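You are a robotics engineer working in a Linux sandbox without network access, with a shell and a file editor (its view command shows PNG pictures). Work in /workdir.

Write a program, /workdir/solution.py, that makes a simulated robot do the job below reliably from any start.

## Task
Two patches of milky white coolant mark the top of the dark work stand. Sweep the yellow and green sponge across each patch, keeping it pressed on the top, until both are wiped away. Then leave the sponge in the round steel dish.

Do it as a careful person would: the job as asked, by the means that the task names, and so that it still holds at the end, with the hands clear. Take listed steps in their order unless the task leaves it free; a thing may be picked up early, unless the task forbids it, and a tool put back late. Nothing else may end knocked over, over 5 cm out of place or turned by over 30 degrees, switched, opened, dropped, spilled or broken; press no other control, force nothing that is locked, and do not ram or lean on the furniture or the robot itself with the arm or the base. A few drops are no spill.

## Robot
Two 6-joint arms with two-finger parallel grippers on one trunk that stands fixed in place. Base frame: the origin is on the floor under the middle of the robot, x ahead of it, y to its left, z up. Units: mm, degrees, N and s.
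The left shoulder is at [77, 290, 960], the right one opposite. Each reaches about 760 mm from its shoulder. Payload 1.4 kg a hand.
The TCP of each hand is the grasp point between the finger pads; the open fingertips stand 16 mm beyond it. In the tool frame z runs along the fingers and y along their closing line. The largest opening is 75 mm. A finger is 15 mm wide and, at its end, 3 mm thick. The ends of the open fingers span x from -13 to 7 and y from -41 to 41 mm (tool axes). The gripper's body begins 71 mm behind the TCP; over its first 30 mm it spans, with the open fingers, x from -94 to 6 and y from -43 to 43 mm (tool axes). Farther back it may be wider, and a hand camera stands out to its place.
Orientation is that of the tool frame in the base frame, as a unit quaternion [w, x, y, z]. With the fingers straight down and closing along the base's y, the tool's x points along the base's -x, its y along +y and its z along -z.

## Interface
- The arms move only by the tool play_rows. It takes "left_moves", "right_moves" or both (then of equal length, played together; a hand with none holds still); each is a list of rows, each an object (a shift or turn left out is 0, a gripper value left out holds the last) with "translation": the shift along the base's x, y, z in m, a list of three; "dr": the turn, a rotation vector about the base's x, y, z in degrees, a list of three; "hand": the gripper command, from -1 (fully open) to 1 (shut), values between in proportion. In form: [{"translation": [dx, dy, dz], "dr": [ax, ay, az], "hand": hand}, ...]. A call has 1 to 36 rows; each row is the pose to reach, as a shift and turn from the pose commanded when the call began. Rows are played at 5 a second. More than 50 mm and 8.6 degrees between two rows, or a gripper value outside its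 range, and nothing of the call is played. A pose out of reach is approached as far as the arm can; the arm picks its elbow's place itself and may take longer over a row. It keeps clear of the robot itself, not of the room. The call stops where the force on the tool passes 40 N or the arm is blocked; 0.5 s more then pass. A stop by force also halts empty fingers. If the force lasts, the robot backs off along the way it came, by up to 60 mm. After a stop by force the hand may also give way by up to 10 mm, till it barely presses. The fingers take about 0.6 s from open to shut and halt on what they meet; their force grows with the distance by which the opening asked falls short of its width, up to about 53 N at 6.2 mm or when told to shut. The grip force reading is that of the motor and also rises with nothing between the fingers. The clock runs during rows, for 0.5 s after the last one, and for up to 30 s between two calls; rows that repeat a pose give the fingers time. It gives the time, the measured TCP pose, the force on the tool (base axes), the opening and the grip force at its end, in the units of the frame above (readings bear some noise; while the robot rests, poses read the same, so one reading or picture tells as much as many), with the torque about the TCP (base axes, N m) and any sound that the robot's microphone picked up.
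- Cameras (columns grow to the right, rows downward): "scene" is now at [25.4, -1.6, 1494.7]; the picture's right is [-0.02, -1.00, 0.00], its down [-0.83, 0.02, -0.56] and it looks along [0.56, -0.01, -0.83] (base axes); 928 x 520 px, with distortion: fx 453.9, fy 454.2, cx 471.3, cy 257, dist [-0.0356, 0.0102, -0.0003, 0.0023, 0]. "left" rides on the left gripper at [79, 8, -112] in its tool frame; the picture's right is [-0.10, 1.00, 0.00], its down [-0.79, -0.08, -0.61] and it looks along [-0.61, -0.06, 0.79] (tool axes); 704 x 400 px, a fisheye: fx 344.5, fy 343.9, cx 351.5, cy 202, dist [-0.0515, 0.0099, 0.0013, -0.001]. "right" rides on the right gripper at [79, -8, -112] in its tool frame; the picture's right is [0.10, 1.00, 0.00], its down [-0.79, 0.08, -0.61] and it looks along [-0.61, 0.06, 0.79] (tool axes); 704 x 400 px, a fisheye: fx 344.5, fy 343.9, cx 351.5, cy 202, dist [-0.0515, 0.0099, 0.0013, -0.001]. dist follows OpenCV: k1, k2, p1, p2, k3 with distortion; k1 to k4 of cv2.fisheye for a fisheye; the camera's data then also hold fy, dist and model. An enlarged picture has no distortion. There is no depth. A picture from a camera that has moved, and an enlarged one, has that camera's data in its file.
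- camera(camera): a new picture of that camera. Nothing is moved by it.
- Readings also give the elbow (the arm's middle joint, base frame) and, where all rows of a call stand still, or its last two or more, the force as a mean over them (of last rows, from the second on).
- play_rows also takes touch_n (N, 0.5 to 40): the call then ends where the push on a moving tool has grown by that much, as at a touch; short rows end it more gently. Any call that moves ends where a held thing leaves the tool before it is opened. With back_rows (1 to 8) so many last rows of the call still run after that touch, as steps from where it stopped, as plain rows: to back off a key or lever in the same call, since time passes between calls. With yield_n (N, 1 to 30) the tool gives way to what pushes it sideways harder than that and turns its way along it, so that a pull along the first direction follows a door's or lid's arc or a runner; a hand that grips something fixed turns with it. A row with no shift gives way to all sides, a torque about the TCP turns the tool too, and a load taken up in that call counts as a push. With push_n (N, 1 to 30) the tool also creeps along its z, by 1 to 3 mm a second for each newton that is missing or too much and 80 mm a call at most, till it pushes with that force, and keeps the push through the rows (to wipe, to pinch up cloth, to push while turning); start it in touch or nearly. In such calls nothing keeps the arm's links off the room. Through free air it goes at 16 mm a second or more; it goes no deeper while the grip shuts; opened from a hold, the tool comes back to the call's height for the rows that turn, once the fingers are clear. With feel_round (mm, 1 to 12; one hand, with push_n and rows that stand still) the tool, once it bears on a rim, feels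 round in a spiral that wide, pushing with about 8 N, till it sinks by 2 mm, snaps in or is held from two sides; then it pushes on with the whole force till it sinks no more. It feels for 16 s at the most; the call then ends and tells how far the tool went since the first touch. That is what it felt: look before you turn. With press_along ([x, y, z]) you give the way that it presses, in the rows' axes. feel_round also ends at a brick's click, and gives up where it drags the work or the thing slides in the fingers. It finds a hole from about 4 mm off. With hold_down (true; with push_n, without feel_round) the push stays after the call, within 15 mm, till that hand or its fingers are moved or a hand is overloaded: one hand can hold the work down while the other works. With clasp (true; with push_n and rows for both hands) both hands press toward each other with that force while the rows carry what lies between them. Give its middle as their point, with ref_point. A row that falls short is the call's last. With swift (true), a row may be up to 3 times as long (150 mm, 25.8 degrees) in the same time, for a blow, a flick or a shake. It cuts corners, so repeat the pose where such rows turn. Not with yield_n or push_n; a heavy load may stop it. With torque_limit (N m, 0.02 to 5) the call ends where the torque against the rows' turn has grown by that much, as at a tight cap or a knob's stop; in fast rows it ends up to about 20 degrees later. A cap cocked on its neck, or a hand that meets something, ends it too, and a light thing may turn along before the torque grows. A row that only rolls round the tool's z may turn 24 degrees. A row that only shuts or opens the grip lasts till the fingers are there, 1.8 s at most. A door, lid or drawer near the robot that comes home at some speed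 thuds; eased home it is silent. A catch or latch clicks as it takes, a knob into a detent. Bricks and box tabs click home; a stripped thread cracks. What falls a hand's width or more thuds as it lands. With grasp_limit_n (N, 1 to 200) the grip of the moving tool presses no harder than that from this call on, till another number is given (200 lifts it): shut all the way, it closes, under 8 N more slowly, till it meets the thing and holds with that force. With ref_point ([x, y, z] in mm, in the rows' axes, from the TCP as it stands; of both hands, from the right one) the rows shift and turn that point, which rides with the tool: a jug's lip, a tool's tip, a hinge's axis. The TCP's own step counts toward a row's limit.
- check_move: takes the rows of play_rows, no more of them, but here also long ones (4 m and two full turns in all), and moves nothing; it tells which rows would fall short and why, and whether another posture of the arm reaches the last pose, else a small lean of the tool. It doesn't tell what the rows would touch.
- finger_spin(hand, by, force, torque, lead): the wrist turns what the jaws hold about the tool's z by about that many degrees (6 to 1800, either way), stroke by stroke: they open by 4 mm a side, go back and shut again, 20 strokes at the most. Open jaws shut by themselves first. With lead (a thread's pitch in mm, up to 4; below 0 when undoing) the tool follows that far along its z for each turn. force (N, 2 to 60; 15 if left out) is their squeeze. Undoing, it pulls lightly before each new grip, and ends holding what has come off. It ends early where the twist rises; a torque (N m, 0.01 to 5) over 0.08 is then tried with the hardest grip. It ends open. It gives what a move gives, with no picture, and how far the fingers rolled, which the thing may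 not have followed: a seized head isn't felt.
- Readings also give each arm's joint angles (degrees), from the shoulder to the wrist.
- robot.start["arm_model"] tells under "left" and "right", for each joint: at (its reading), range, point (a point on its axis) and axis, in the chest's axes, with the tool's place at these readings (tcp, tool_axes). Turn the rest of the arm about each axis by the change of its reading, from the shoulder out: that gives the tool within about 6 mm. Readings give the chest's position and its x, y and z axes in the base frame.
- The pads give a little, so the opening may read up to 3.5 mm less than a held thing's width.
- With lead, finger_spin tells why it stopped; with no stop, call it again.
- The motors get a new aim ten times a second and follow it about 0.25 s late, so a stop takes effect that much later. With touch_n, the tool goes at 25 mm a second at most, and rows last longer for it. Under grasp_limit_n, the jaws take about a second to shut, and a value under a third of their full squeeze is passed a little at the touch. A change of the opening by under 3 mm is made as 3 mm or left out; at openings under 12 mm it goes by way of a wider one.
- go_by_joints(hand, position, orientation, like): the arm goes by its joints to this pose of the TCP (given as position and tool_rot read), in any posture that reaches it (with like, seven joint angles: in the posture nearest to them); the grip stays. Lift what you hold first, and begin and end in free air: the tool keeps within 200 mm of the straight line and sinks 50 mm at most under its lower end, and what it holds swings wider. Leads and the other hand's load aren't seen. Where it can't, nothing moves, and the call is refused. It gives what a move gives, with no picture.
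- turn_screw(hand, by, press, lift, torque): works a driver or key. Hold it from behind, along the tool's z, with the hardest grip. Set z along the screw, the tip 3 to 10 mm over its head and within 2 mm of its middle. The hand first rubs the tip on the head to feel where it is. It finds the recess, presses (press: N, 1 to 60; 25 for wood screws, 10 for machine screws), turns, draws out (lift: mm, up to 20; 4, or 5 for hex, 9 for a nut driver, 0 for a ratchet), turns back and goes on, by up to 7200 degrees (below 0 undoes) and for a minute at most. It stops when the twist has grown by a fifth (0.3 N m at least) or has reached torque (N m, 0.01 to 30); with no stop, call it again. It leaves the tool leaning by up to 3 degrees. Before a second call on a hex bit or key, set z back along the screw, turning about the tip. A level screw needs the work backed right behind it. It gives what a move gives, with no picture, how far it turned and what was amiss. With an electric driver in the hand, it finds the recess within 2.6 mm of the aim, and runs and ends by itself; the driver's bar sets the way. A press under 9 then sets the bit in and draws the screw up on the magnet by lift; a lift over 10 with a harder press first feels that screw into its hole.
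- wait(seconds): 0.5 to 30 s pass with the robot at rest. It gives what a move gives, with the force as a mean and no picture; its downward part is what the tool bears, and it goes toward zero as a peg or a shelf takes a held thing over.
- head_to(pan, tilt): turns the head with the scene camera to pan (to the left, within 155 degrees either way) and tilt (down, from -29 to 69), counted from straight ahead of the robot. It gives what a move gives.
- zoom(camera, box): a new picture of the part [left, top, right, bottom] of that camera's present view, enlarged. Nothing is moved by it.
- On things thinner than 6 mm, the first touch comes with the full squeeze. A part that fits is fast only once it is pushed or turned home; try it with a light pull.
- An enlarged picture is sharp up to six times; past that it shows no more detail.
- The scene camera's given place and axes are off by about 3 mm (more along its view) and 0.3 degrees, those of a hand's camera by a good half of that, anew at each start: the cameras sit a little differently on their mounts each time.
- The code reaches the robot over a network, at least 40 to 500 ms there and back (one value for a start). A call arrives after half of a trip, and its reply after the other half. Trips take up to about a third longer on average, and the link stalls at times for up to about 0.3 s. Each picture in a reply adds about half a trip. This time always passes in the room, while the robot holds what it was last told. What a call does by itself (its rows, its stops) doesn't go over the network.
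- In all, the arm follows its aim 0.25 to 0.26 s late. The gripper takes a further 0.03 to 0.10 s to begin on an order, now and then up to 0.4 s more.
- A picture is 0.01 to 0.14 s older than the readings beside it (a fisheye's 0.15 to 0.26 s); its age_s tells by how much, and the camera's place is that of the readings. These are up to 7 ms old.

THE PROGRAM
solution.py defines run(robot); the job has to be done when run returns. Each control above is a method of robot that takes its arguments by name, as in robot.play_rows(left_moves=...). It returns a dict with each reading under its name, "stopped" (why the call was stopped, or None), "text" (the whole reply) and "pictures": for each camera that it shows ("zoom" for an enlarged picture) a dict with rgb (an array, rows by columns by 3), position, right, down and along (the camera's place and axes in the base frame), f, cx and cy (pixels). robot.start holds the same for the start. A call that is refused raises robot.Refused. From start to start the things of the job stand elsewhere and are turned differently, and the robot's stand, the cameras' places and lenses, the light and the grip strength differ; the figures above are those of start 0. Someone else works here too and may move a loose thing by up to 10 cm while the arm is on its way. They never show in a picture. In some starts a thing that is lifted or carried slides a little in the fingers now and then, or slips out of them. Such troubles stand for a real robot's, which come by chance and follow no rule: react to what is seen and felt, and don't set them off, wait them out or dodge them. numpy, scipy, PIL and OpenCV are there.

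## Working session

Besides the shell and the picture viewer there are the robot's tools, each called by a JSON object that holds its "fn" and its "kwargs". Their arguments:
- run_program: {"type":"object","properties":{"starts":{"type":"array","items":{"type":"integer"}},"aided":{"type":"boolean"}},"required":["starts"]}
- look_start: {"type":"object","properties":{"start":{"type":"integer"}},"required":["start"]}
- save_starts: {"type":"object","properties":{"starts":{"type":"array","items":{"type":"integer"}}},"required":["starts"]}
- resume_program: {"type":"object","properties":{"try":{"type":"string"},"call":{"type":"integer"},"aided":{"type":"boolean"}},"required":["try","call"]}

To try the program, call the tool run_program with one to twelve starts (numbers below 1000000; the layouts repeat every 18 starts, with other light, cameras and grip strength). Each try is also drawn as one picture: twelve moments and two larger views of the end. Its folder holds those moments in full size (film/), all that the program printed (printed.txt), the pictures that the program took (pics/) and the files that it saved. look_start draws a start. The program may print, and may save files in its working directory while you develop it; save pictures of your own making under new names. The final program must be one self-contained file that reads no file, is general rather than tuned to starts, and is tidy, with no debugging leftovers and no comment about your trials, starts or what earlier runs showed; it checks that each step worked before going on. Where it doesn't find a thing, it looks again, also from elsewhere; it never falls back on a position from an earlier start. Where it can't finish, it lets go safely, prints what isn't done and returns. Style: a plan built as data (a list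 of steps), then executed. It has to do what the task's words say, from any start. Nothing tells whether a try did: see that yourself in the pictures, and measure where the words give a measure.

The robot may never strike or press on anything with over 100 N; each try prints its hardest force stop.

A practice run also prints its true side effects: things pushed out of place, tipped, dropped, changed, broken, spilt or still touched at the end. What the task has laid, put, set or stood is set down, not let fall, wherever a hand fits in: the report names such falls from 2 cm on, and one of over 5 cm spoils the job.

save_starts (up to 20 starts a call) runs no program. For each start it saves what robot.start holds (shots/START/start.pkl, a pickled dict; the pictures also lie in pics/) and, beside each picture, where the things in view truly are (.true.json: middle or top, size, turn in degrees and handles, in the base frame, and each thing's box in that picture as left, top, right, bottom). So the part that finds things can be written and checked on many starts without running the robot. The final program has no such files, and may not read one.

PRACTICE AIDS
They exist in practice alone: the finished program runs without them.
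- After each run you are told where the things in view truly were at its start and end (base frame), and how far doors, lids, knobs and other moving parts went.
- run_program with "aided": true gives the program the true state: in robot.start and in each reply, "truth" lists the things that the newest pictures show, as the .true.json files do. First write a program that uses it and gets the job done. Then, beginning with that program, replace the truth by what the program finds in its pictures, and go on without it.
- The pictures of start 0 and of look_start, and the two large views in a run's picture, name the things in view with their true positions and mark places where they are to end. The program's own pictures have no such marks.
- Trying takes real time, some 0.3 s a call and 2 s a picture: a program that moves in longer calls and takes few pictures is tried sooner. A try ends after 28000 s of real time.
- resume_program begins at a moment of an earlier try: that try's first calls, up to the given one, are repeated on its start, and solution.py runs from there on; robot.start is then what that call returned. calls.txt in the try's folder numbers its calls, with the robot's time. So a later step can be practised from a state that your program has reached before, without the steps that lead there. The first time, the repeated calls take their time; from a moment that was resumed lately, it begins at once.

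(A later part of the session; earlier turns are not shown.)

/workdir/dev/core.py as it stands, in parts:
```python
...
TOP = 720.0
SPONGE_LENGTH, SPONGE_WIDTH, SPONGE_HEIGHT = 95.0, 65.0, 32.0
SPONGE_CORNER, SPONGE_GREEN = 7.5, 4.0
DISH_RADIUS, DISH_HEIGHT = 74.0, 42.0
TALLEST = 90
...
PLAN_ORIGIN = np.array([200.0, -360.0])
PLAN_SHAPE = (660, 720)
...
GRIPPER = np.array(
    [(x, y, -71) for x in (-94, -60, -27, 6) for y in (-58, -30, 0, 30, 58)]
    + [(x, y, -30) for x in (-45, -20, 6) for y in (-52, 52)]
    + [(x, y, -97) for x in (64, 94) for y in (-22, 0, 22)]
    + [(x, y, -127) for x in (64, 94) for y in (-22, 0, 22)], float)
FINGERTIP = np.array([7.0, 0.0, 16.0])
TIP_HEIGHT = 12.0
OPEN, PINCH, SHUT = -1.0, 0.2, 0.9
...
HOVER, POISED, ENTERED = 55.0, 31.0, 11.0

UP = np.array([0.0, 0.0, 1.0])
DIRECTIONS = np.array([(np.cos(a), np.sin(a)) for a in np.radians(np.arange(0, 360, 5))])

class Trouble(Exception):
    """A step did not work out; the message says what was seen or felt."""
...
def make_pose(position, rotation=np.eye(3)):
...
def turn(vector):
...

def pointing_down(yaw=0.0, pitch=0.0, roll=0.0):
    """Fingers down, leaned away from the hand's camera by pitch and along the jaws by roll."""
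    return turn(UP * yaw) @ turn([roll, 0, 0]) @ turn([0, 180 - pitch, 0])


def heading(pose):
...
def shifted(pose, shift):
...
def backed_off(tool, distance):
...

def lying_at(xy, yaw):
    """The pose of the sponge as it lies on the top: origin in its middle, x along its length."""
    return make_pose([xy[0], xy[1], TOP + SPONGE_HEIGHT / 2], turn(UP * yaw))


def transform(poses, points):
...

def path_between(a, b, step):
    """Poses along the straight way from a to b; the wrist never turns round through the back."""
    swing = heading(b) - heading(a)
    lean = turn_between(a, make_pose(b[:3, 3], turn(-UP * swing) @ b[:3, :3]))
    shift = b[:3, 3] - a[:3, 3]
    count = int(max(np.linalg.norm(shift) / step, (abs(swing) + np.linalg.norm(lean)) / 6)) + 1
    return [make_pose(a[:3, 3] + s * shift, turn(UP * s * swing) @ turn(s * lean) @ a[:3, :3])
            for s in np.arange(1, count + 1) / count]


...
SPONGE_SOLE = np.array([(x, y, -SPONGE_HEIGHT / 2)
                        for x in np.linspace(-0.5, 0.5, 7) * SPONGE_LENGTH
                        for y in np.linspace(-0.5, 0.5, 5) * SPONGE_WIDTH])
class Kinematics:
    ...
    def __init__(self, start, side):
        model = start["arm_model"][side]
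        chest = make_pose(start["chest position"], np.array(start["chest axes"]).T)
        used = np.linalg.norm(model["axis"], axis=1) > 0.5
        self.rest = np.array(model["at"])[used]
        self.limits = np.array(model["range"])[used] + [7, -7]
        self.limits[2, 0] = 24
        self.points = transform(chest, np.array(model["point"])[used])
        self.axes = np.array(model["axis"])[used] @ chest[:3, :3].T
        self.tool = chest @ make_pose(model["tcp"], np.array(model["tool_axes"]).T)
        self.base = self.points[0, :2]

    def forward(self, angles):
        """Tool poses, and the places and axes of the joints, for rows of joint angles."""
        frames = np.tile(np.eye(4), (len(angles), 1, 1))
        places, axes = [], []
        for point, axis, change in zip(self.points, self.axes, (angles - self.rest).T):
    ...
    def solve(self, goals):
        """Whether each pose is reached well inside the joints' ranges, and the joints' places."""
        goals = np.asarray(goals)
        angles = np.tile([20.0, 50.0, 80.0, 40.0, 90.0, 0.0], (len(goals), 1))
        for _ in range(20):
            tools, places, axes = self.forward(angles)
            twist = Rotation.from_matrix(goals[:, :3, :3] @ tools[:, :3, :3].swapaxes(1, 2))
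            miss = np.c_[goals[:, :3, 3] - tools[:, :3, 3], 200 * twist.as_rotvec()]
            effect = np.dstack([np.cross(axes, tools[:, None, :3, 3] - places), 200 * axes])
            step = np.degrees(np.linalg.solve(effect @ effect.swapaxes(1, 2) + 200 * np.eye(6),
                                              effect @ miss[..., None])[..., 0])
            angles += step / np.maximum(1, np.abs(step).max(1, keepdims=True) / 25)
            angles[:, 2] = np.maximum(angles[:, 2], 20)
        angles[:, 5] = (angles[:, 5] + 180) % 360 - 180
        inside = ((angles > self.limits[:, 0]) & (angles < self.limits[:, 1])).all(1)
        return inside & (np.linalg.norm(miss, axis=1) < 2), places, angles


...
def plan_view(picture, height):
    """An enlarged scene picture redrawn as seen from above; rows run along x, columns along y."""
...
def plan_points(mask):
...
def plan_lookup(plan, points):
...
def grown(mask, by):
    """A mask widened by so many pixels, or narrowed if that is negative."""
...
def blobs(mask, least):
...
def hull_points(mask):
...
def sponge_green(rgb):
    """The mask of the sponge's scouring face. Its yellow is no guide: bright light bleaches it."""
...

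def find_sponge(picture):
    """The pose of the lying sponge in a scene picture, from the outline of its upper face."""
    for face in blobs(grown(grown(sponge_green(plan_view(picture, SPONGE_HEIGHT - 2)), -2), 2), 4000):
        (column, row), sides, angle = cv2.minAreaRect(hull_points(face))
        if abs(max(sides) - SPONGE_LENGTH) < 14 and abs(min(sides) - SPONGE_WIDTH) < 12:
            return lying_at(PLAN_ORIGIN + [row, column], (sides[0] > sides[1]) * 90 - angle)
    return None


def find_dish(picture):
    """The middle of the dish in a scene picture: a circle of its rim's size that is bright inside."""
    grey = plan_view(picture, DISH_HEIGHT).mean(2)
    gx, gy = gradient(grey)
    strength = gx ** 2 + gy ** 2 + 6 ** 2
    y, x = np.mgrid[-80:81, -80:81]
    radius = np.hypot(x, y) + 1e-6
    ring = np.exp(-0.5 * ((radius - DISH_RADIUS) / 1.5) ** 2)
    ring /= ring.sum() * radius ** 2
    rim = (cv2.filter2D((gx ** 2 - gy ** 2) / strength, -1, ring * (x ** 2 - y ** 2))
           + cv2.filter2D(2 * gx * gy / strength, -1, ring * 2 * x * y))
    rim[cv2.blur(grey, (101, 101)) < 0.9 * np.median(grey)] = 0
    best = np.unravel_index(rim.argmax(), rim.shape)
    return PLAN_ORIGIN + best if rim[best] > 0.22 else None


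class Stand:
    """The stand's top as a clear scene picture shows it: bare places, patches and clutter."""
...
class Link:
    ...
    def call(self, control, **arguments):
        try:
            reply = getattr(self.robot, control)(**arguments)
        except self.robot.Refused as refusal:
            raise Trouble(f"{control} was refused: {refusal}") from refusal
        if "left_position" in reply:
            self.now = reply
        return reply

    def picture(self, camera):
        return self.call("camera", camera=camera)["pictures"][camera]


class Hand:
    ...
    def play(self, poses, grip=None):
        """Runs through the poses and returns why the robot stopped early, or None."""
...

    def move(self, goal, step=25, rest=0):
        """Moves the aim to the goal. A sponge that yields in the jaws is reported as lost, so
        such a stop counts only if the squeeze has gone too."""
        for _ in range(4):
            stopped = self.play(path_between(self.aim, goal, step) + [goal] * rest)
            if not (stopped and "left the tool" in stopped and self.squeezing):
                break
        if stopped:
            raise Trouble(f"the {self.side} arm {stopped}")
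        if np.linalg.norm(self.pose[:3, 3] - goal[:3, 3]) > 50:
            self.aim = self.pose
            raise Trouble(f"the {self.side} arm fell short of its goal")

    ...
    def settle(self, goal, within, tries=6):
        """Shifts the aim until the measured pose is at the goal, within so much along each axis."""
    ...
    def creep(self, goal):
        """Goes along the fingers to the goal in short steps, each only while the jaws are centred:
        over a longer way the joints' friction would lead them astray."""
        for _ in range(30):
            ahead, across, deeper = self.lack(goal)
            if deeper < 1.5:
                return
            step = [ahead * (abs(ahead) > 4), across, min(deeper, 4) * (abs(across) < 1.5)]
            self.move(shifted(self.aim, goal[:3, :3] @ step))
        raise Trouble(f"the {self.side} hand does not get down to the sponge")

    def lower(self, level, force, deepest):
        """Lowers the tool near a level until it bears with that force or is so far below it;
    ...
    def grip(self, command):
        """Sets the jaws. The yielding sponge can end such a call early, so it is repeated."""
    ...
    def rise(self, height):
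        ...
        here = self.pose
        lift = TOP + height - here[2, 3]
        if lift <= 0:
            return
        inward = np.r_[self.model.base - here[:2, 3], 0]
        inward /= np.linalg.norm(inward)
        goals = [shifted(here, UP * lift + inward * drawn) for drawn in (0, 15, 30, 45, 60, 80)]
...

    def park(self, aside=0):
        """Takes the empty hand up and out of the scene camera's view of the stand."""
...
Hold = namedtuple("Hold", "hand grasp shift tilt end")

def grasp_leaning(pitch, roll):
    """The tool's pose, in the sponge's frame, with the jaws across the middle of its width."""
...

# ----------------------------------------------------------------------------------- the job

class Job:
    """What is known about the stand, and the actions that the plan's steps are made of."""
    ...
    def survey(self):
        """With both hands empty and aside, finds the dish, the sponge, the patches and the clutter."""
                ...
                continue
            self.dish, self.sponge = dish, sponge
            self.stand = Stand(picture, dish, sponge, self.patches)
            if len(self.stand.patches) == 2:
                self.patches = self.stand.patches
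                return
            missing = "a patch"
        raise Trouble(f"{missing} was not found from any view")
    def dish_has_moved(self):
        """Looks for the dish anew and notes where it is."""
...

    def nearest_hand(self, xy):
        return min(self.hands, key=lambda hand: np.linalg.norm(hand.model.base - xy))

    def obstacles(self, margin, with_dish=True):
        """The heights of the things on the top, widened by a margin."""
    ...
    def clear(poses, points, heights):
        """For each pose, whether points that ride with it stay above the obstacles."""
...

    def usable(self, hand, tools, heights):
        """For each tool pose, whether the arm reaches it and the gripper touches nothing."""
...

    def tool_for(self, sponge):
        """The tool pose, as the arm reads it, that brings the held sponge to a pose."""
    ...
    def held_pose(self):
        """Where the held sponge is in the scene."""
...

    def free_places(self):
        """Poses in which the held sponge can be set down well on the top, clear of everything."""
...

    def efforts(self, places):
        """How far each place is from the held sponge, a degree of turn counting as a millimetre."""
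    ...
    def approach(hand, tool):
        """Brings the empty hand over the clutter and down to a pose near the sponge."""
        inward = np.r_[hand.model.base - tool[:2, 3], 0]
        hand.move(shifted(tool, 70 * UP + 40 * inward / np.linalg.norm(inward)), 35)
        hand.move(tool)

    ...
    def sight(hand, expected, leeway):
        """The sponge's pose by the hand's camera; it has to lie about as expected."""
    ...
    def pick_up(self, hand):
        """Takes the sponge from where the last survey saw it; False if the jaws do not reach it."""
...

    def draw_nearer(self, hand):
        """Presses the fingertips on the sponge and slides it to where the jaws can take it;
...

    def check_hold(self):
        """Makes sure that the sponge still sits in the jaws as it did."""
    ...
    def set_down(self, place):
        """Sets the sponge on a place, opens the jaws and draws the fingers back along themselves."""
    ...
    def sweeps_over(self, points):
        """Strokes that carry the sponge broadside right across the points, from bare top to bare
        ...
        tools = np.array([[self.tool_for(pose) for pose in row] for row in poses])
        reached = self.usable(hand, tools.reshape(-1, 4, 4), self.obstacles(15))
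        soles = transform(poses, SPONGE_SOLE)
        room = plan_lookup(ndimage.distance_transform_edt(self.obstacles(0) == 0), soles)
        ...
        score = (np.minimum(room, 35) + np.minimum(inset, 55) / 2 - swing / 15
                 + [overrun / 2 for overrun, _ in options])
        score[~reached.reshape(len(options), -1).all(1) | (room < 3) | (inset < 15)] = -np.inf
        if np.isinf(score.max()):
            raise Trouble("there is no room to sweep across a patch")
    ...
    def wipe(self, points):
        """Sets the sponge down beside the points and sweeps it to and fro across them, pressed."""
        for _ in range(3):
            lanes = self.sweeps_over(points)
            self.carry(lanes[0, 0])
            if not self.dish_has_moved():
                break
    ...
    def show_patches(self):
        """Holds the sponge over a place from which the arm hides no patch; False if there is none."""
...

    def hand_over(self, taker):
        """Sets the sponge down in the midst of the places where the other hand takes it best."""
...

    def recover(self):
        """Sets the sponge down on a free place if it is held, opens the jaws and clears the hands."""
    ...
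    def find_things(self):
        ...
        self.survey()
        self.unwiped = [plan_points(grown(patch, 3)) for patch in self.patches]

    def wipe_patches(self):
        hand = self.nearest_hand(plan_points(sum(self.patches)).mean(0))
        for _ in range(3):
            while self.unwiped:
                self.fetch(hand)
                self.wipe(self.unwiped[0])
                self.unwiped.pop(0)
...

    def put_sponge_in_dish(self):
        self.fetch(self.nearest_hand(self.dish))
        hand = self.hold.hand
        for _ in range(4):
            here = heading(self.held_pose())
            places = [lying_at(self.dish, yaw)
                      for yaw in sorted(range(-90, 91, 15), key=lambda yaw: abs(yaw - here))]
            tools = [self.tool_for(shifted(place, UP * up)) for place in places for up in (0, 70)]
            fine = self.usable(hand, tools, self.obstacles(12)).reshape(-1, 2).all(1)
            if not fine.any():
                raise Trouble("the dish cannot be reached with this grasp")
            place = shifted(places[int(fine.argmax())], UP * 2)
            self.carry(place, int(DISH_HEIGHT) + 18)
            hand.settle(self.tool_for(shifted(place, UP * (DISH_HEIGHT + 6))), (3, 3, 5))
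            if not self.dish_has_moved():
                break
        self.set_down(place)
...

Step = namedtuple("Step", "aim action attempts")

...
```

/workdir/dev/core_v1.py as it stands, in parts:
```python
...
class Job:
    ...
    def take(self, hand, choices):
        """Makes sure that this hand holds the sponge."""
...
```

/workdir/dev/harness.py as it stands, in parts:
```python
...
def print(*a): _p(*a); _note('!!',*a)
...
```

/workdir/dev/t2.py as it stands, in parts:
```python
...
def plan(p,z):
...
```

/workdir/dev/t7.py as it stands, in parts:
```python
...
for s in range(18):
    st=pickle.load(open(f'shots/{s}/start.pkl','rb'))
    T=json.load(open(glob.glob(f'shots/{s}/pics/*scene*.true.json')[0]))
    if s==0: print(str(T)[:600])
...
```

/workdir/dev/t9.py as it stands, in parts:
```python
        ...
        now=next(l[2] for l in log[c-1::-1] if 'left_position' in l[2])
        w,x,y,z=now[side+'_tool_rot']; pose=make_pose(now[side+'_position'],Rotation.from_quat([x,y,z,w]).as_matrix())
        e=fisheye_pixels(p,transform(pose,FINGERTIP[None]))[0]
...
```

```bash
cd /workdir && python - <<'EOF'
s=open('dev/core.py').read()
def rep(a,b,n=1):
    global s
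    assert s.count(a)==n,(a,s.count(a))
    s=s.replace(a,b)
def block(start,end,new):
    global s
    a=s.index(start); b=s.index(end,a); s=s[:a]+new+s[b:]

rep("DISH_RADIUS, DISH_HEIGHT = 74.0, 42.0","DISH_RADIUS, DISH_HEIGHT, DISH_FLOOR = 74.0, 42.0, 15.0")
rep('''UP = np.array([0.0, 0.0, 1.0])
''','''# Elbow angles: the arm is steady down to the first one, and still of some use down to the second.
EASY_BEND, LEAST_BEND = 55.0, 30.0

UP = np.array([0.0, 0.0, 1.0])
''')
rep('''def lying_at(xy, yaw):
    """The pose of the sponge as it lies on the top: origin in its middle, x along its length."""
    return make_pose([xy[0], xy[1], TOP + SPONGE_HEIGHT / 2], turn(UP * yaw))
''','''def lying_at(xy, yaw, floor=0.0):
    """The pose of the sponge as it lies flat: origin in its middle, x along its length."""
    return make_pose([xy[0], xy[1], TOP + floor + SPONGE_HEIGHT / 2], turn(UP * yaw))
''')
rep('''def path_between(a, b, step):''','''def path_between(a, b, step, least=0):''')
rep('''    count = int(max(np.linalg.norm(shift) / step, (abs(swing) + np.linalg.norm(lean)) / 6)) + 1
''','''    count = int(max(np.linalg.norm(shift) / step, (abs(swing) + np.linalg.norm(lean)) / 6, least)) + 1
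''')
rep('''def pointing_down(yaw=0.0, pitch=0.0, roll=0.0):
    """Fingers down, leaned away from the hand's camera by pitch and along the jaws by roll."""
    return turn(UP * yaw) @ turn([roll, 0, 0]) @ turn([0, 180 - pitch, 0])
''','''def pointing_down(yaw, pitch):
    """Fingers down, leaned away from the hand's camera by pitch."""
    return turn(UP * yaw) @ turn([0, 180 - pitch, 0])
''')
rep('''        self.limits[2, 0] = 24
''','')
rep('''        self.base = self.points[0, :2]
''','''        self.base = self.points[0, :2]

    def bearing(self, point):
        """The direction from the shoulder to a point, in the plan."""
        return np.degrees(np.arctan2(point[1] - self.base[1], point[0] - self.base[0]))
''')
rep('''        """Whether each pose is reached well inside the joints' ranges, and the joints' places."""''',
    '''        """The elbow's angle for each pose, or 0 if that is not reached well inside the joints'
        ranges; and the joints' places."""''')
rep('''        return inside & (np.linalg.norm(miss, axis=1) < 2), places, angles
''','''        return angles[:, 2] * (inside & (np.linalg.norm(miss, axis=1) < 2)), places
''')
block('def find_sponge(picture)','def find_dish','''def find_sponge(picture, floor=0.0):
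    """The pose of the lying sponge in a scene picture, from the outline of its upper face."""
    green = sponge_green(plan_view(picture, floor + SPONGE_HEIGHT - 2))
    for face in blobs(grown(grown(green, -2), 2), 4000):
        (column, row), sides, angle = cv2.minAreaRect(hull_points(face))
        if abs(max(sides) - SPONGE_LENGTH) < 14 and abs(min(sides) - SPONGE_WIDTH) < 12:
            return lying_at(PLAN_ORIGIN + [row, column], (sides[0] > sides[1]) * 90 - angle, floor)
    return None


''')
rep('''    def move(self, goal, step=25, rest=0):''','''    def way_to(self, goal, step):
        """Poses up to a goal. They lie closer together as the elbow straightens, because there
        the hand strays from its readings when it is hurried."""
        way = [self.aim] + path_between(self.aim, goal, step)
        bends = np.maximum(self.model.solve(way)[0], LEAST_BEND)
        changes = np.abs(np.diff(6.5 / np.sin(np.radians(bends) / 2)))
        return [pose for a, b, change in zip(way, way[1:], changes)
                for pose in path_between(a, b, step + 1, change)]

    def move(self, goal, step=25, rest=0):''')
rep("self.play(path_between(self.aim, goal, step) + [goal] * rest)","self.play(self.way_to(goal, step) + [goal] * rest)")
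rep('''            step = [ahead * (abs(ahead) > 4), across, min(deeper, 4) * (abs(across) < 1.5)]
            self.move(shifted(self.aim, goal[:3, :3] @ step))
''','''            step = [0.6 * ahead * (abs(ahead) > 4), 0.7 * across, deeper * (abs(across) < 1.5)]
            self.move(shifted(self.aim, goal[:3, :3] @ np.clip(step, -4, 4)), rest=1)
''')
rep("        for _ in range(30):\n            ahead","        for _ in range(40):\n            ahead")
block('''        inward = np.r_[self.model.base - here[:2, 3], 0]
        inward /= np.linalg.norm(inward)''','''    def park(''','''        axes = turn(UP * self.model.bearing(here[:2, 3]))
        goals = [shifted(here, axes @ [-drawn, 0, lift]) for drawn in range(0, 91, 15)]
        self.move(goals[int(np.minimum(self.model.solve(goals)[0], EASY_BEND).argmax())])

''')
block('def grasp_leaning','# ----------------------------------------------------------------------------------- the job','''def grasp_leaning(pitch):
    """The tool's pose, in the sponge's frame, with the jaws across the middle of its width."""
    rotation = pointing_down(0, pitch)
    pads = rotation @ [0, 0, FINGERTIP[2] - 10]
    height = TIP_HEIGHT - SPONGE_HEIGHT / 2 - (rotation @ FINGERTIP)[2]
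    return make_pose([3 - pads[0], 0, height], rotation)


# A leaning hand reaches farther; the best compromise comes first.
GRASPS = [grasp_leaning(pitch) for pitch in (25, 20, 30, 15)]


''')
rep('''            self.dish, self.sponge = dish, sponge
            self.stand = Stand(picture, dish, sponge, self.patches)
''','''            self.dish, self.sponge = dish, sponge
            raised = find_sponge(picture, DISH_FLOOR)
            if raised is not None and np.linalg.norm(raised[:2, 3] - dish) < DISH_RADIUS / 2:
                self.sponge = raised
            self.stand = Stand(picture, dish, self.sponge, self.patches)
''')
block('    def usable(','    def tool_for','''    def bends(self, hand, tools, heights):
        """For each row of tool poses, the straightest that the elbow gets; 0 if one of the poses
        is out of reach or makes the gripper touch something."""
        tools = np.asarray(tools)
        fine = self.clear(tools, GRIPPER, heights).all(1)
        bends = np.zeros(tools.shape[:2])
        if fine.any():
            bends[fine] = hand.model.solve(tools[fine].reshape(-1, 4, 4))[0].reshape(fine.sum(), -1)
        return bends.min(1)

    def easiest(self, hand, tools, heights):
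        """The index of the first row of tool poses that is easily reached, else of the one that
        stretches the arm least; None if none is reached."""
        bends = np.minimum(self.bends(hand, tools, heights), EASY_BEND)
        return int(bends.argmax()) if bends.max() > LEAST_BEND else None

    def best_grasp(self, hand, places):
        """The first grasp that easily works on the sponge at any of the places, and the sponge's
        poses for which it does, each turned away from the shoulder if possible; or None."""
        heights, poses = self.obstacles(10), []
        for place in places:
            away = np.cos(np.radians(heading(place) - hand.model.bearing(place[:2, 3]))) > 0
            poses += [place @ make_pose(np.zeros(3), turn(UP * half))
                      for half in ((0, 180) if away else (180, 0))]
        for grasp in GRASPS if poses else ():
            tools = np.array(poses)[:, None] @ [grasp, backed_off(grasp, HOVER)]
            fine = self.bends(hand, tools, heights) >= EASY_BEND
            if fine.any():
                return grasp, np.array(poses)[fine]
        return None

''')
block('    def free_places','    def efforts','''    def reaches(self, target):
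        """Whether the sponge, as it is held, can easily be worked with all round a point."""
        model = self.hold.hand.model
        above = lying_at(target, model.bearing(target), DISH_HEIGHT)
        return model.solve([self.tool_for(above @ make_pose([25, 0, 0]))])[0][0] >= EASY_BEND

    def free_places(self):
        """Poses in which the held sponge can be set down well on the top, clear of everything."""
        grid = np.zeros(PLAN_SHAPE, bool)
        grid[::20, ::20] = True
        spots = plan_points(grid & (self.stand.inset > 75))
        for points in self.unwiped:
            spots = spots[np.linalg.norm(spots - points.mean(0), axis=1) > 80]
        places = np.array([lying_at(xy, yaw) for yaw in range(-90, 91, 15) for xy in spots])
        places = places[self.clear(places, SPONGE_SOLE, self.obstacles(22))]
        tools = [[self.tool_for(shifted(place, UP * up)) for up in (0, 40)] for place in places]
        places = places[self.bends(self.hold.hand, tools, self.obstacles(15)) >= EASY_BEND]
        if not len(places):
            raise Trouble("there is no free place for the sponge")
        return places

''')
rep('''        inward = np.r_[hand.model.base - tool[:2, 3], 0]
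        hand.move(shifted(tool, 70 * UP + 40 * inward / np.linalg.norm(inward)), 35)
''','''        hand.move(shifted(tool, turn(UP * hand.model.bearing(tool[:2, 3])) @ [-40, 0, 70]), 35)
''')
block('    def draw_nearer','    def check_hold','''    def plan_draw(self, hand):
        """A tool pose with the fingertips on the sponge's face, and the shift that takes the
        sponge well inside the reach of the jaws; None if there is no way."""
        bearing = hand.model.bearing(self.sponge[:2, 3])
        tools = []
        for along, pitch in product((8, -8), range(20, 51, 5)):
            lean = pointing_down(bearing, pitch)
            touch = self.sponge[:3, 3] + turn(UP * bearing) @ [along, 0, SPONGE_HEIGHT / 2]
            tools.append(make_pose(touch - lean @ FINGERTIP, lean))
        best = self.easiest(hand, [(tool, shifted(tool, UP * 28)) for tool in tools],
                            self.obstacles(10))
        if best is None:
            return None
        heights = self.obstacles(4)
        for distance, veer in product(range(25, 226, 25), (0, -25, 25, -50, 50)):
            way = turn(UP * (bearing + veer)) @ [-1, 0, 0]
            shifts = [way * gone for gone in np.linspace(20, distance + 30, 8)]
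            places = [shifted(self.sponge, shift) for shift in shifts]
            if (self.clear(places, SPONGE_SOLE, heights).all()
                    and self.clear([shifted(tools[best], shift) for shift in shifts], GRIPPER,
                                   heights).all()
                    and plan_lookup(self.stand.inset, places[-1][:3, 3]) > 70
                    and self.best_grasp(hand, [shifted(self.sponge, way * distance)])):
                return tools[best], shifts[-1]
        return None

    def draw_nearer(self, hand):
        """Presses the fingertips on the sponge and slides it to where the jaws can take it;
        False if there is no way to do so."""
        found = self.plan_draw(hand)
        if found is None:
            return False
        tool, shift = found
        self.approach(hand, shifted(tool, UP * 28))
        tool = shifted(tool, (self.sight(hand, self.sponge, 32) - self.sponge)[:3, 3])
        hand.grip(PINCH)
        hand.settle(shifted(tool, UP * 11), (4, 4, 4))
        hand.lower(tool[2, 3], force=3.0, deepest=4)
        hand.move(shifted(hand.aim, shift), 8, rest=1)
        hand.move(shifted(hand.aim, UP * 50), 10)
        hand.grip(OPEN)
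        return True

''')
rep('''        reached = self.usable(hand, tools.reshape(-1, 4, 4), self.obstacles(15))
''','''        bends = self.bends(hand, tools, self.obstacles(15))
''')
rep('''                 + [overrun / 2 for overrun, _ in options])
        score[~reached.reshape(len(options), -1).all(1) | (room < 3) | (inset < 15)] = -np.inf
''','''                 + np.minimum(bends, EASY_BEND + 10) / 2 + [overrun / 2 for overrun, _ in options])
        score[(bends < EASY_BEND - 10) | (room < 3) | (inset < 15)] = -np.inf
''')
block('    def hand_over','    def recover','''    def meeting_place(self, taker):
        """The midst of the places where the sponge can be set down for the other hand to take."""
        found = self.best_grasp(taker, self.free_places())
        good = [] if found is None else [place for place in found[1] if abs(heading(place)) < 91]
        if not good:
            raise Trouble("there is no place that both hands reach")
        spots = np.array([(*place[:2, 3], heading(place)) for place in good])
        return good[int(np.linalg.norm(spots - spots.mean(0), axis=1).argmin())]

    def fetch(self, target):
        """Gets the sponge into a hand that can work with it at a point; the other hand helps."""
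        near, far = sorted(self.hands, key=lambda hand: np.linalg.norm(hand.model.base - target))
        for _ in range(6):
            if self.hold and (self.hold.hand is near or self.reaches(target)):
                return
            if self.hold:
                place = self.meeting_place(near)
                self.carry(place)
                self.set_down(place)
            self.survey()
            if not any(self.pick_up(hand) or self.draw_nearer(hand) for hand in (near, far)):
                break
        raise Trouble("the sponge lies out of reach")

    def place_in_dish(self):
        """The pose over the dish's middle that is reached with the least turn of the held sponge."""
        here = heading(self.held_pose())
        places = [lying_at(self.dish, yaw)
                  for yaw in sorted(range(-90, 91, 10), key=lambda yaw: abs(yaw - here))]
        tools = [[self.tool_for(shifted(place, UP * up)) for up in (DISH_FLOOR, 70)]
                 for place in places]
        best = self.easiest(self.hold.hand, tools, self.obstacles(12))
        if best is None:
            raise Trouble("the dish cannot be reached with this grasp")
        return places[best]

    def sponge_in_dish(self):
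        self.survey()
        return np.linalg.norm(self.sponge[:2, 3] - self.dish) < 16

''')
block('    def nearest_hand','    def obstacles','')
rep('''        self.unwiped = [plan_points(grown(patch, 3)) for patch in self.patches]
''','''        self.unwiped = [plan_points(grown(patch, 3)) for patch in self.patches]
''')
rep('''                self.patches = self.stand.patches
''','''                self.patches = sorted(self.stand.patches, key=lambda patch: patch.any(0).argmax())
''')
rep('''        hand = self.nearest_hand(plan_points(sum(self.patches)).mean(0))
        for _ in range(3):
            while self.unwiped:
                self.fetch(hand)
''','''        for _ in range(3):
            while self.unwiped:
                self.fetch(self.unwiped[0].mean(0))
''')
block('    def put_sponge_in_dish','Step = namedtuple','''    def put_sponge_in_dish(self):
        if not self.hold and self.sponge_in_dish():
            return
        self.fetch(self.dish)
        for _ in range(4):
            place = self.place_in_dish()
            self.carry(place, int(DISH_HEIGHT) + 18)
            self.hold.hand.settle(self.tool_for(shifted(place, UP * (DISH_HEIGHT + 10))), (3, 3, 5))
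            if not self.dish_has_moved():
                break
        self.set_down(shifted(place, UP * DISH_FLOOR))
        if not self.sponge_in_dish():
            raise Trouble("the sponge does not lie in the dish")


''')
open('dev/core.py','w').write(s)
EOF
grep -n "usable\|nearest_hand\|hand_over" dev/core.py
cat > dev/t11.py <<'EOF'
import sys; sys.path.insert(0,'dev')
from core import *
import core, pickle, json, glob, copy, time
log=pickle.load(open('runs/008_start4/log.pkl','rb'))
p=next(l[2]['pictures']['zoom'] for l in log if l[0]=='zoom')
d0,s0=find_dish(p),find_sponge(p); S0=Stand(p,d0,s0)
scene=next(l[2]['pictures']['scene'] for l in log if l[0]=='camera')
L={0:(568,-64,88,442,139),1:(573,-130,-43,468,204),2:(511,-129,-18,428,165),3:(542,-72,-90,464,178),4:(618,-48,18,438,152),5:(475,-3,11,322,158),6:(515,-31,-64,414,200),7:(558,-28,-38,426,194),8:(512,11,-72,400,232),9:(643,-162,89,538,132),10:(618,-3,20,469,242),11:(619,-113,-89,442,103),12:(627,-41,9,453,172),13:(567,-109,60,464,173),14:(563,-67,70,378,192),15:(532,-87,1,362,161),16:(566,-104,28,400,102),17:(472,-42,-31,368,124)}
def centre(s):
    T=json.load(open(glob.glob(f'shots/{s}/pics/*scene*.true.json')[0])); T=T if isinstance(T,list) else T['things']
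    return {t['name']:t['centre'] for t in T if 'centre' in t}
c4=centre(4)
key=[k for k in c4 if 'sponge' not in k and 'dish' not in k]
class R:
    class Refused(Exception): pass
def job_for(s):
    c=centre(s); k=[k for k in key if k in c][-1]; sh=np.rint(np.subtract(c[k][:2],c4[k][:2])/50).astype(int)*50
    r=R(); r.start=pickle.load(open(f'shots/{s}/start.pkl','rb')); J=Job(r)
    S=copy.copy(S0); mv=lambda a: ndimage.shift(a.astype(np.float32),sh,order=0)
    S.inset=mv(S0.inset); S.clutter=mv(S0.clutter); J.patches=sorted([mv(q)>0 for q in S0.patches],key=lambda q:q.any(0).argmax())
    J.stand=S; J.dish=np.array(L[s][3:],float); J.sponge=lying_at(L[s][:2],L[s][2]); J.scene=scene
    J.unwiped=[plan_points(grown(q,3)) for q in J.patches]; return J,sh
pitch=lambda g: int(round(np.degrees(np.arctan2(g[0,2],-g[2,2]))))
def put(h,tool):
    h.link.now=dict(h.link.now); x,y,z,w=Rotation.from_matrix(tool[:3,:3]).as_quat()
    h.link.now[h.side+'_position']=tool[:3,3]; h.link.now[h.side+'_tool_rot']=[w,x,y,z]; h.aim=tool
fmt=lambda P:f"({P[0,3]:.0f},{P[1,3]:.0f},{heading(P):.0f})"
def simulate(J):
    out=[]
    el=lambda h,t:int(h.model.solve([t])[0][0])
    def pick(h):
        f=J.best_grasp(h,[J.sponge])
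        if f is None: return False
        g,(pl,*_)=f; put(h,pl@g); J.hold=Hold(h,g,np.zeros(3),np.eye(3),0); out.append(f"pick {h.side[0]}{pitch(g)} h{heading(pl):.0f} e{el(h,pl@g)}"); return True
    def draw(h):
        f=J.plan_draw(h)
        if f is None: return False
        t,sh=f; n=np.linalg.norm(sh); J.sponge=shifted(J.sponge,sh*(n-12)/n); out.append(f"drag {h.side[0]}{pitch(make_pose([0,0,0],turn(-UP*heading(t))@t[:3,:3]))} e{el(h,t)} {n:.0f}->{fmt(J.sponge)}"); return True
    def carry(pl,h=25): put(J.hold.hand,J.tool_for(pl))
    def setd(pl): out.append('set'+fmt(pl)); J.sponge=pl; J.hold=None
    J.pick_up,J.draw_nearer,J.carry,J.set_down,J.survey=pick,draw,carry,setd,lambda:None
    try:
        while J.unwiped:
            J.fetch(J.unwiped[0].mean(0)); l=J.sweeps_over(J.unwiped.pop(0)); carry(l[0,0])
            out.append(f"wipe h{heading(l[0,0]):.0f} L{np.linalg.norm((l[0,0]-l[0,1])[:3,3]):.0f} e{min(el(J.hold.hand,J.tool_for(q)) for q in l.reshape(-1,4,4))}")
        out.append('show' if J.show_patches() else 'NOSHOW')
        J.fetch(J.dish); pl=J.place_in_dish(); out.append(f"dish {J.hold.hand.side[0]} h{heading(pl):.0f} e{el(J.hold.hand,J.tool_for(pl))}")
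    except Trouble as t: out.append('!! '+str(t))
    return out
if __name__=='__main__':
    for s in map(int,sys.argv[1:]):
        J,sh=job_for(s); t=time.process_time(); o=simulate(J); print(s,sh,' | '.join(o),f'{time.process_time()-t:.0f}s',flush=True)
EOF
nproc; python dev/t11.py $(seq 0 17)
```

```text
2
0 [0 0] drag r30 e64 55->(529,-82,88) | pick r25 h88 e61 | wipe h70 L89 e81 | wipe h90 L82 e60 | show | set(460,-40,-30) | pick l25 h-30 e74 | dish l h-30 e112 1s
1 [-50 200] drag l50 e58 230->(406,10,-43) | pick l25 h-43 e101 | wipe h-100 L85 e72 | !! there is no room to sweep across a patch 0s
2 [-100  200] drag l45 e65 230->(353,21,-18) | pick l25 h-18 e114 | !! there is no room to sweep across a patch 0s
3 [-50   0] drag r25 e67 55->(503,-90,-90) | pick r25 h90 e74 | wipe h70 L89 e99 | wipe h40 L139 e98 | show | set(420,-40,-15) | pick l25 h-15 e84 | dish l h-10 e110 2s
4 [0 0] drag r40 e59 80->(556,-76,18) | pick r25 h18 e65 | wipe h-40 L137 e66 | wipe h90 L82 e60 | show | set(460,-40,-30) | pick l25 h-30 e74 | dish l h-30 e115 2s
5 [-100    0] pick r25 h11 e78 | wipe h-50 L135 e96 | wipe h90 L131 e88 | show | dish r h90 e69 1s
6 [-100   50] drag r25 e69 80->(456,-66,-64) | pick r25 h-64 e72 | wipe h-50 L135 e85 | wipe h60 L132 e92 | show | set(400,-20,-15) | pick l25 h-15 e94 | dish l h-10 e125 2s
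7 [-50  50] drag r30 e60 80->(498,-61,-38) | pick r25 h-38 e68 | wipe h-50 L135 e69 | wipe h80 L127 e64 | show | set(420,-20,-15) | pick l25 h-15 e89 | dish l h-10 e122 2s
8 [-50  50] drag r25 e58 80->(456,-28,-72) | pick r25 h108 e74 | wipe h70 L89 e94 | wipe h70 L128 e71 | show | set(420,0,-15) | pick l25 h-15 e94 | dish l h-10 e131 2s
9 [  0 -50] drag r40 e66 130->(528,-189,89) | pick r25 h89 e72 | wipe h70 L89 e83 | wipe h30 L142 e94 | show | set(460,-40,-30) | pick l25 h-30 e74 | dish l h-30 e82 2s
10 [  0 250] !! the sponge lies out of reach 0s
11 [  0 -50] drag r35 e60 105->(531,-143,-89) | pick r25 h91 e67 | wipe h70 L89 e83 | wipe h90 L131 e60 | show | set(460,-60,-30) | pick l25 h-30 e68 | dish l h-30 e108 2s
12 [0 0] drag r45 e64 80->(565,-69,9) | pick r25 h9 e58 | wipe h-40 L137 e65 | wipe h70 L128 e63 | show | set(460,-20,-15) | pick l25 h-15 e78 | dish l h-10 e113 2s
13 [-50   0] drag r25 e62 55->(527,-124,60) | pick r25 h60 e79 | wipe h-50 L135 e80 | wipe h40 L139 e98 | show | set(420,-40,-15) | pick l25 h-15 e84 | dish l h-10 e110 2s
14 [-50   0] drag r30 e67 55->(524,-85,70) | pick r25 h70 e72 | wipe h70 L89 e99 | wipe h70 L128 e83 | show | set(420,-20,-15) | pick l25 h-15 e89 | dish l h-10 e134 2s
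15 [-100  200] !! the sponge lies out of reach 0s
16 [-50 150] !! the sponge lies out of reach 0s
17 [-100  -50] pick r25 h-31 e76 | wipe h-50 L135 e104 | wipe h70 L128 e106 | show | dish r h70 e74 1s
```

```bash
cd /workdir && python - <<'EOF'
import json,glob
for s in (4,1,10):
    T=json.load(open(glob.glob(f'shots/{s}/pics/*scene*.true.json')[0])); T=T if isinstance(T,list) else T['things']
    print(s,[(t['name'],t.get('centre') or t.get('top'),t.get('size')) for t in T])
EOF
```

```text
4 [('sponge', [618.0, -48.0, 736.0], None), ('steel parts dish', [438.0, 152.0, 741.0], [150.0, 146.0, 42.0]), ('cast angle bracket', [669.0, 151.0, 742.0], [70.0, 40.0, 45.0]), ('cast angle bracket', [671.0, 51.0, 742.0], [70.0, 40.0, 45.0]), ('stepped steel shaft', [650.0, -228.0, 762.0], [32.0, 32.0, 85.0]), ('dark work stand', [575.0, 0.0, 360.0], [520.0, 450.0, 720.0]), ('turned pulley', [755.0, 110.0, 733.0], [60.0, 60.0, 26.0]), ('round aluminium billet', [760.0, 200.0, 740.0], [50.0, 50.0, 40.0]), ('round aluminium billet', [755.0, 20.0, 740.0], [50.0, 50.0, 40.0])]
1 [('sponge', [573.0, -130.0, 736.0], None), ('steel parts dish', [468.0, 204.0, 741.0], [150.0, 146.0, 42.0]), ('stepped steel shaft', [600.0, -228.0, 762.0], [32.0, 32.0, 85.0]), ('cast angle bracket', [619.0, 151.0, 742.0], [70.0, 40.0, 45.0]), ('cast angle bracket', [621.0, 51.0, 742.0], [70.0, 40.0, 45.0]), ('hex key', [665.0, -140.0, 722.0], [95.0, 36.0, 5.0]), ('stepped steel shaft', [715.0, -225.0, 762.0], [32.0, 32.0, 85.0]), ('dark work stand', [525.0, 0.0, 360.0], [520.0, 450.0, 720.0]), ('turned pulley', [705.0, 110.0, 733.0], [60.0, 60.0, 26.0]), ('round aluminium billet', [705.0, 20.0, 740.0], [50.0, 50.0, 40.0]), ('round aluminium billet', [710.0, 200.0, 740.0], [50.0, 50.0, 40.0]), ('stepped steel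 shaft', [715.0, -60.0, 762.0], [32.0, 32.0, 85.0])]
10 [('sponge', [618.0, -3.0, 736.0], None), ('steel parts dish', [469.0, 242.0, 741.0], [150.0, 146.0, 42.0]), ('stepped steel shaft', [650.0, -178.0, 762.0], [32.0, 32.0, 85.0]), ('cast angle bracket', [669.0, 201.0, 742.0], [70.0, 40.0, 45.0]), ('cast angle bracket', [671.0, 101.0, 742.0], [70.0, 40.0, 45.0]), ('hex key', [715.0, -90.0, 722.0], [95.0, 36.0, 5.0]), ('dark work stand', [575.0, 50.0, 360.0], [520.0, 450.0, 720.0]), ('stepped steel shaft', [765.0, -175.0, 762.0], [32.0, 32.0, 85.0]), ('turned pulley', [755.0, 160.0, 733.0], [60.0, 60.0, 26.0]), ('round aluminium billet', [755.0, 70.0, 740.0], [50.0, 50.0, 40.0]), ('round aluminium billet', [760.0, 250.0, 740.0], [50.0, 50.0, 40.0])]
```

```bash
cd /workdir && sed -i "s/k=\[k for k in key if k in c\]\[-1\]/k='dark work stand'/" dev/t11.py && python dev/t11.py 1 2 10 15 16
```

```text
1 [-50   0] drag r25 e63 55->(530,-125,-43) | pick r25 h-43 e69 | wipe h-50 L135 e80 | wipe h-10 L146 e68 | show | set(420,-20,-15) | pick l25 h-15 e89 | dish l h-10 e111 2s
2 [-100    0] pick r25 h-18 e86 | wipe h-50 L135 e96 | wipe h40 L139 e108 | show | set(400,-40,-30) | pick l25 h-30 e91 | dish l h-30 e119 2s
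10 [ 0 50] drag r45 e59 80->(558,-35,20) | pick r30 h20 e66 | wipe h-30 L142 e64 | wipe h50 L136 e75 | show | set(460,0,-15) | pick l25 h-15 e83 | dish l h-10 e113 2s
15 [-100    0] pick r25 h1 e75 | wipe h-50 L135 e96 | wipe h80 L127 e93 | show | set(400,-40,-30) | pick l25 h-30 e91 | dish l h-30 e135 2s
16 [-50 -50] pick r25 h28 e66 | wipe h-50 L135 e89 | wipe h90 L131 e81 | show | dish r h70 e72 1s
```

```bash
cd /workdir && cat dev/core.py dev/harness.py > solution.py && python -c "import solution"
```

```text
(no output)
```

{"fn": "run_program", "kwargs": {"starts": [9,10,17,8], "aided": true}}

```text
start 9: the program ran to its end; ended at 10 s after 13 calls; force stops 0; side effects: crew sponge was laid on the spill, not wiped over it; picture: runs/016_start9/film.png
truly, at the start (base frame, mm): sponge middle [643.0, -162.0, 736.0]; steel parts dish middle [538.0, 132.0, 741.0], turned -88.0 degrees; stepped steel shaft middle [650.0, -278.0, 762.0], turned 120.0 degrees; hex key middle [715.0, -190.0, 722.0], turned -80.0 degrees; cast angle bracket middle [671.0, 1.0, 742.0], turned -108.0 degrees; stepped steel shaft middle [765.0, -275.0, 762.0], turned -90.0 degrees; dark work stand middle [575.0, -50.0, 360.0], turned -90.0 degrees; stepped steel shaft middle [765.0, -110.0, 762.0], turned -60.0 degrees; cast angle bracket middle [669.0, 101.0, 742.0], turned -69.0 degrees; round aluminium billet middle [755.0, -30.0, 740.0], turned -30.0 degrees
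truly, at the end (base frame, mm): sponge middle [643.0, -162.0, 736.0]; steel parts dish middle [538.0, 132.0, 741.0], turned -88.0 degrees; low pedestal fan rotor middle [236.0, 571.0, 900.0], turned to 0.0 degrees (shut 0.0, open 360.0)
truly, parts that move: low pedestal fan rotor turns from 0 (shut) to 360 (open) degrees: 0 at the start, 0 to 0 on the way, 0 at the end
Trying to wipe both patches away: the sponge lies out of reach.
Trying to wipe both patches away: the sponge lies out of reach.
Trying to wipe both patches away: the sponge lies out of reach.
Trying to wipe both patches away: the sponge lies out of reach.
Trying to wipe both patches away: the sponge lies out of reach.
Trying to wipe both patches away: the sponge lies out of reach.
Trying to wipe both patches away: the sponge lies out of reach.
Trying to wipe both patches away: the sponge lies out of reach.
Not done: wipe both patches away; leave the sponge in the dish.

start 10: the program ran to its end; ended at 277 s after 175 calls; force stops 0; side effects: none; picture: runs/016_start10/film.png
truly, at the start (base frame, mm): sponge middle [618.0, -3.0, 736.0]; steel parts dish middle [469.0, 242.0, 741.0], turned -177.0 degrees; stepped steel shaft middle [650.0, -178.0, 762.0], turned 120.0 degrees; cast angle bracket middle [669.0, 201.0, 742.0], turned -69.0 degrees; cast angle bracket middle [671.0, 101.0, 742.0], turned -108.0 degrees; hex key middle [715.0, -90.0, 722.0], turned -80.0 degrees; dark work stand middle [575.0, 50.0, 360.0], turned -90.0 degrees; stepped steel shaft middle [765.0, -175.0, 762.0], turned -90.0 degrees; turned pulley middle [755.0, 160.0, 733.0], turned 0.0 degrees; round aluminium billet middle [755.0, 70.0, 740.0], turned -30.0 degrees; round aluminium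 billet middle [760.0, 250.0, 740.0], turned 30.0 degrees
truly, at the end (base frame, mm): sponge middle [472.0, 241.0, 750.0]; steel parts dish middle [469.0, 242.0, 741.0], turned -177.0 degrees; low pedestal fan rotor middle [236.0, 671.0, 900.0], turned to 0.0 degrees (shut 0.0, open 360.0)
truly, parts that move: low pedestal fan rotor turns from 0 (shut) to 360 (open) degrees: 0 at the start, 0 to 0 on the way, 0 at the end
Done: both patches are wiped away and the sponge lies in the dish.

start 17: the program ran to its end; ended at 162 s after 100 calls; force stops 0; side effects: none; picture: runs/016_start17/film.png
truly, at the start (base frame, mm): sponge middle [472.0, -42.0, 736.0]; steel parts dish middle [368.0, 124.0, 741.0], turned 173.0 degrees; cast angle bracket middle [569.0, 101.0, 742.0], turned -69.0 degrees; cast angle bracket middle [571.0, 1.0, 742.0], turned -108.0 degrees; round aluminium billet middle [660.0, 150.0, 740.0], turned 30.0 degrees; turned pulley middle [655.0, 60.0, 733.0], turned 0.0 degrees; round aluminium billet middle [655.0, -30.0, 740.0], turned -30.0 degrees; stepped steel shaft middle [550.0, -278.0, 762.0], turned 120.0 degrees; dark work stand middle [475.0, -50.0, 360.0], turned -90.0 degrees; stepped steel shaft middle [665.0, -110.0, 762.0], turned -60.0 degrees; hex key middle [615.0, -190.0, 722.0], turned -80.0 degrees
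truly, at the end (base frame, mm): sponge middle [365.0, 121.0, 750.0]; steel parts dish middle [368.0, 124.0, 741.0], turned 173.0 degrees; low pedestal fan rotor middle [136.0, 571.0, 900.0], turned to 0.0 degrees (shut 0.0, open 360.0); stepped steel shaft middle [550.0, -278.0, 762.0], turned 120.0 degrees
truly, parts that move: low pedestal fan rotor turns from 0 (shut) to 360 (open) degrees: 0 at the start, 0 to 0 on the way, 0 at the end
Done: both patches are wiped away and the sponge lies in the dish.

start 8: the program ran to its end; ended at 237 s after 169 calls; force stops 0; side effects: none; picture: runs/016_start8/film.png
truly, at the start (base frame, mm): sponge middle [512.0, 11.0, 736.0]; steel parts dish middle [400.0, 232.0, 741.0], turned 38.0 degrees; cast angle bracket middle [619.0, 201.0, 742.0], turned -69.0 degrees; cast angle bracket middle [621.0, 101.0, 742.0], turned -108.0 degrees; stepped steel shaft middle [600.0, -178.0, 762.0], turned 120.0 degrees; dark work stand middle [525.0, 50.0, 360.0], turned -90.0 degrees; turned pulley middle [705.0, 160.0, 733.0], turned 0.0 degrees; round aluminium billet middle [710.0, 250.0, 740.0], turned 30.0 degrees; round aluminium billet middle [705.0, 70.0, 740.0], turned -30.0 degrees; hex key middle [665.0, -90.0, 722.0], turned -80.0 degrees; stepped steel shaft middle [715.0, -10.0, 762.0], turned -60.0 degrees; stepped steel shaft middle [715.0, -175.0, 762.0], turned -90.0 degrees
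truly, at the end (base frame, mm): sponge middle [403.0, 229.0, 750.0]; steel parts dish middle [400.0, 232.0, 741.0], turned 38.0 degrees; low pedestal fan rotor middle [186.0, 671.0, 900.0], turned to 0.0 degrees (shut 0.0, open 360.0)
truly, parts that move: low pedestal fan rotor turns from 0 (shut) to 360 (open) degrees: 0 at the start, 0 to 0 on the way, 0 at the end
Done: both patches are wiped away and the sponge lies in the dish.
```

```bash
cd /workdir && python dev/t3.py 016_start9 016_start10 016_start8 016_start17 && cat > dev/t12.py <<'EOF'
import sys; sys.path.insert(0,'dev')
from core import *
import pickle
def job_from(run,call=None):
    log=pickle.load(open(f'runs/{run}/log.pkl','rb'))
    class R:
        class Refused(Exception): pass
    r=R(); r.start=pickle.load(open('shots/0/start.pkl','rb')); J=Job(r)
    zs=[l[2]['pictures']['zoom'] for l in log if l[0]=='zoom']
    p=zs[0] if call is None else log[call-1][2]['pictures']['zoom']
    J.dish,J.sponge=find_dish(p),find_sponge(p); J.stand=Stand(p,J.dish,J.sponge)
    J.patches=sorted(J.stand.patches,key=lambda q:q.any(0).argmax()); J.unwiped=[plan_points(grown(q,3)) for q in J.patches]
    J.scene=next(l[2]['pictures']['scene'] for l in log if l[0]=='camera'); return J
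if __name__=='__main__':
    J=job_from(sys.argv[1]); h=J.hands[1]
    bearing=h.model.bearing(J.sponge[:2,3]); print(J.sponge[:3,3],heading(J.sponge),bearing)
    for along,pitch in product((8,-8),range(20,51,5)):
        lean=pointing_down(bearing,pitch); t=make_pose(J.sponge[:3,3]+turn(UP*bearing)@[along,0,16]-lean@FINGERTIP,lean)
        P=transform(t,GRIPPER); b=plan_lookup(J.obstacles(10),P)
        print(along,pitch,h.model.solve([t])[0].round(),J.clear([t],GRIPPER,J.obstacles(10)),[(p.round().tolist(),float(x)) for p,x in zip(P,b) if x>0 and p[2]-TOP<x+8][:2])
    H=J.obstacles(4)
    for d in (0,20,40,60,90,120):
        pl=shifted(J.sponge,turn(UP*bearing)@[-d,0,0]); P=transform(pl,SPONGE_SOLE); b=plan_lookup(H,P); print(d,[(p[:2].round().tolist(),float(x)) for p,x in zip(P,b) if x>0][:3])
EOF
python dev/t12.py 016_start9
```

```text
[ 639.5925293  -157.74171448  736.        ] 86.98721265792847 13.790115235053607
8 20 [0.] [ True] []
8 25 [0.] [ True] []
8 30 [40.] [ True] []
8 35 [57.] [ True] []
8 40 [68.] [ True] []
8 45 [77.] [ True] []
8 50 [84.] [ True] []
-8 20 [0.] [ True] []
-8 25 [33.] [ True] []
-8 30 [53.] [ True] []
-8 35 [65.] [ True] []
-8 40 [75.] [ True] []
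-8 45 [83.] [False] [([587.0, -230.0, 814.0], 90.0)]
-8 50 [90.] [False] [([582.0, -232.0, 809.0], 90.0)]
0 []
20 [([586.0, -192.0], 10.0), ([587.0, -177.0], 10.0)]
40 [([584.0, -182.0], 20.0)]
60 []
90 [([585.0, -181.0], 20.0)]
120 []
```

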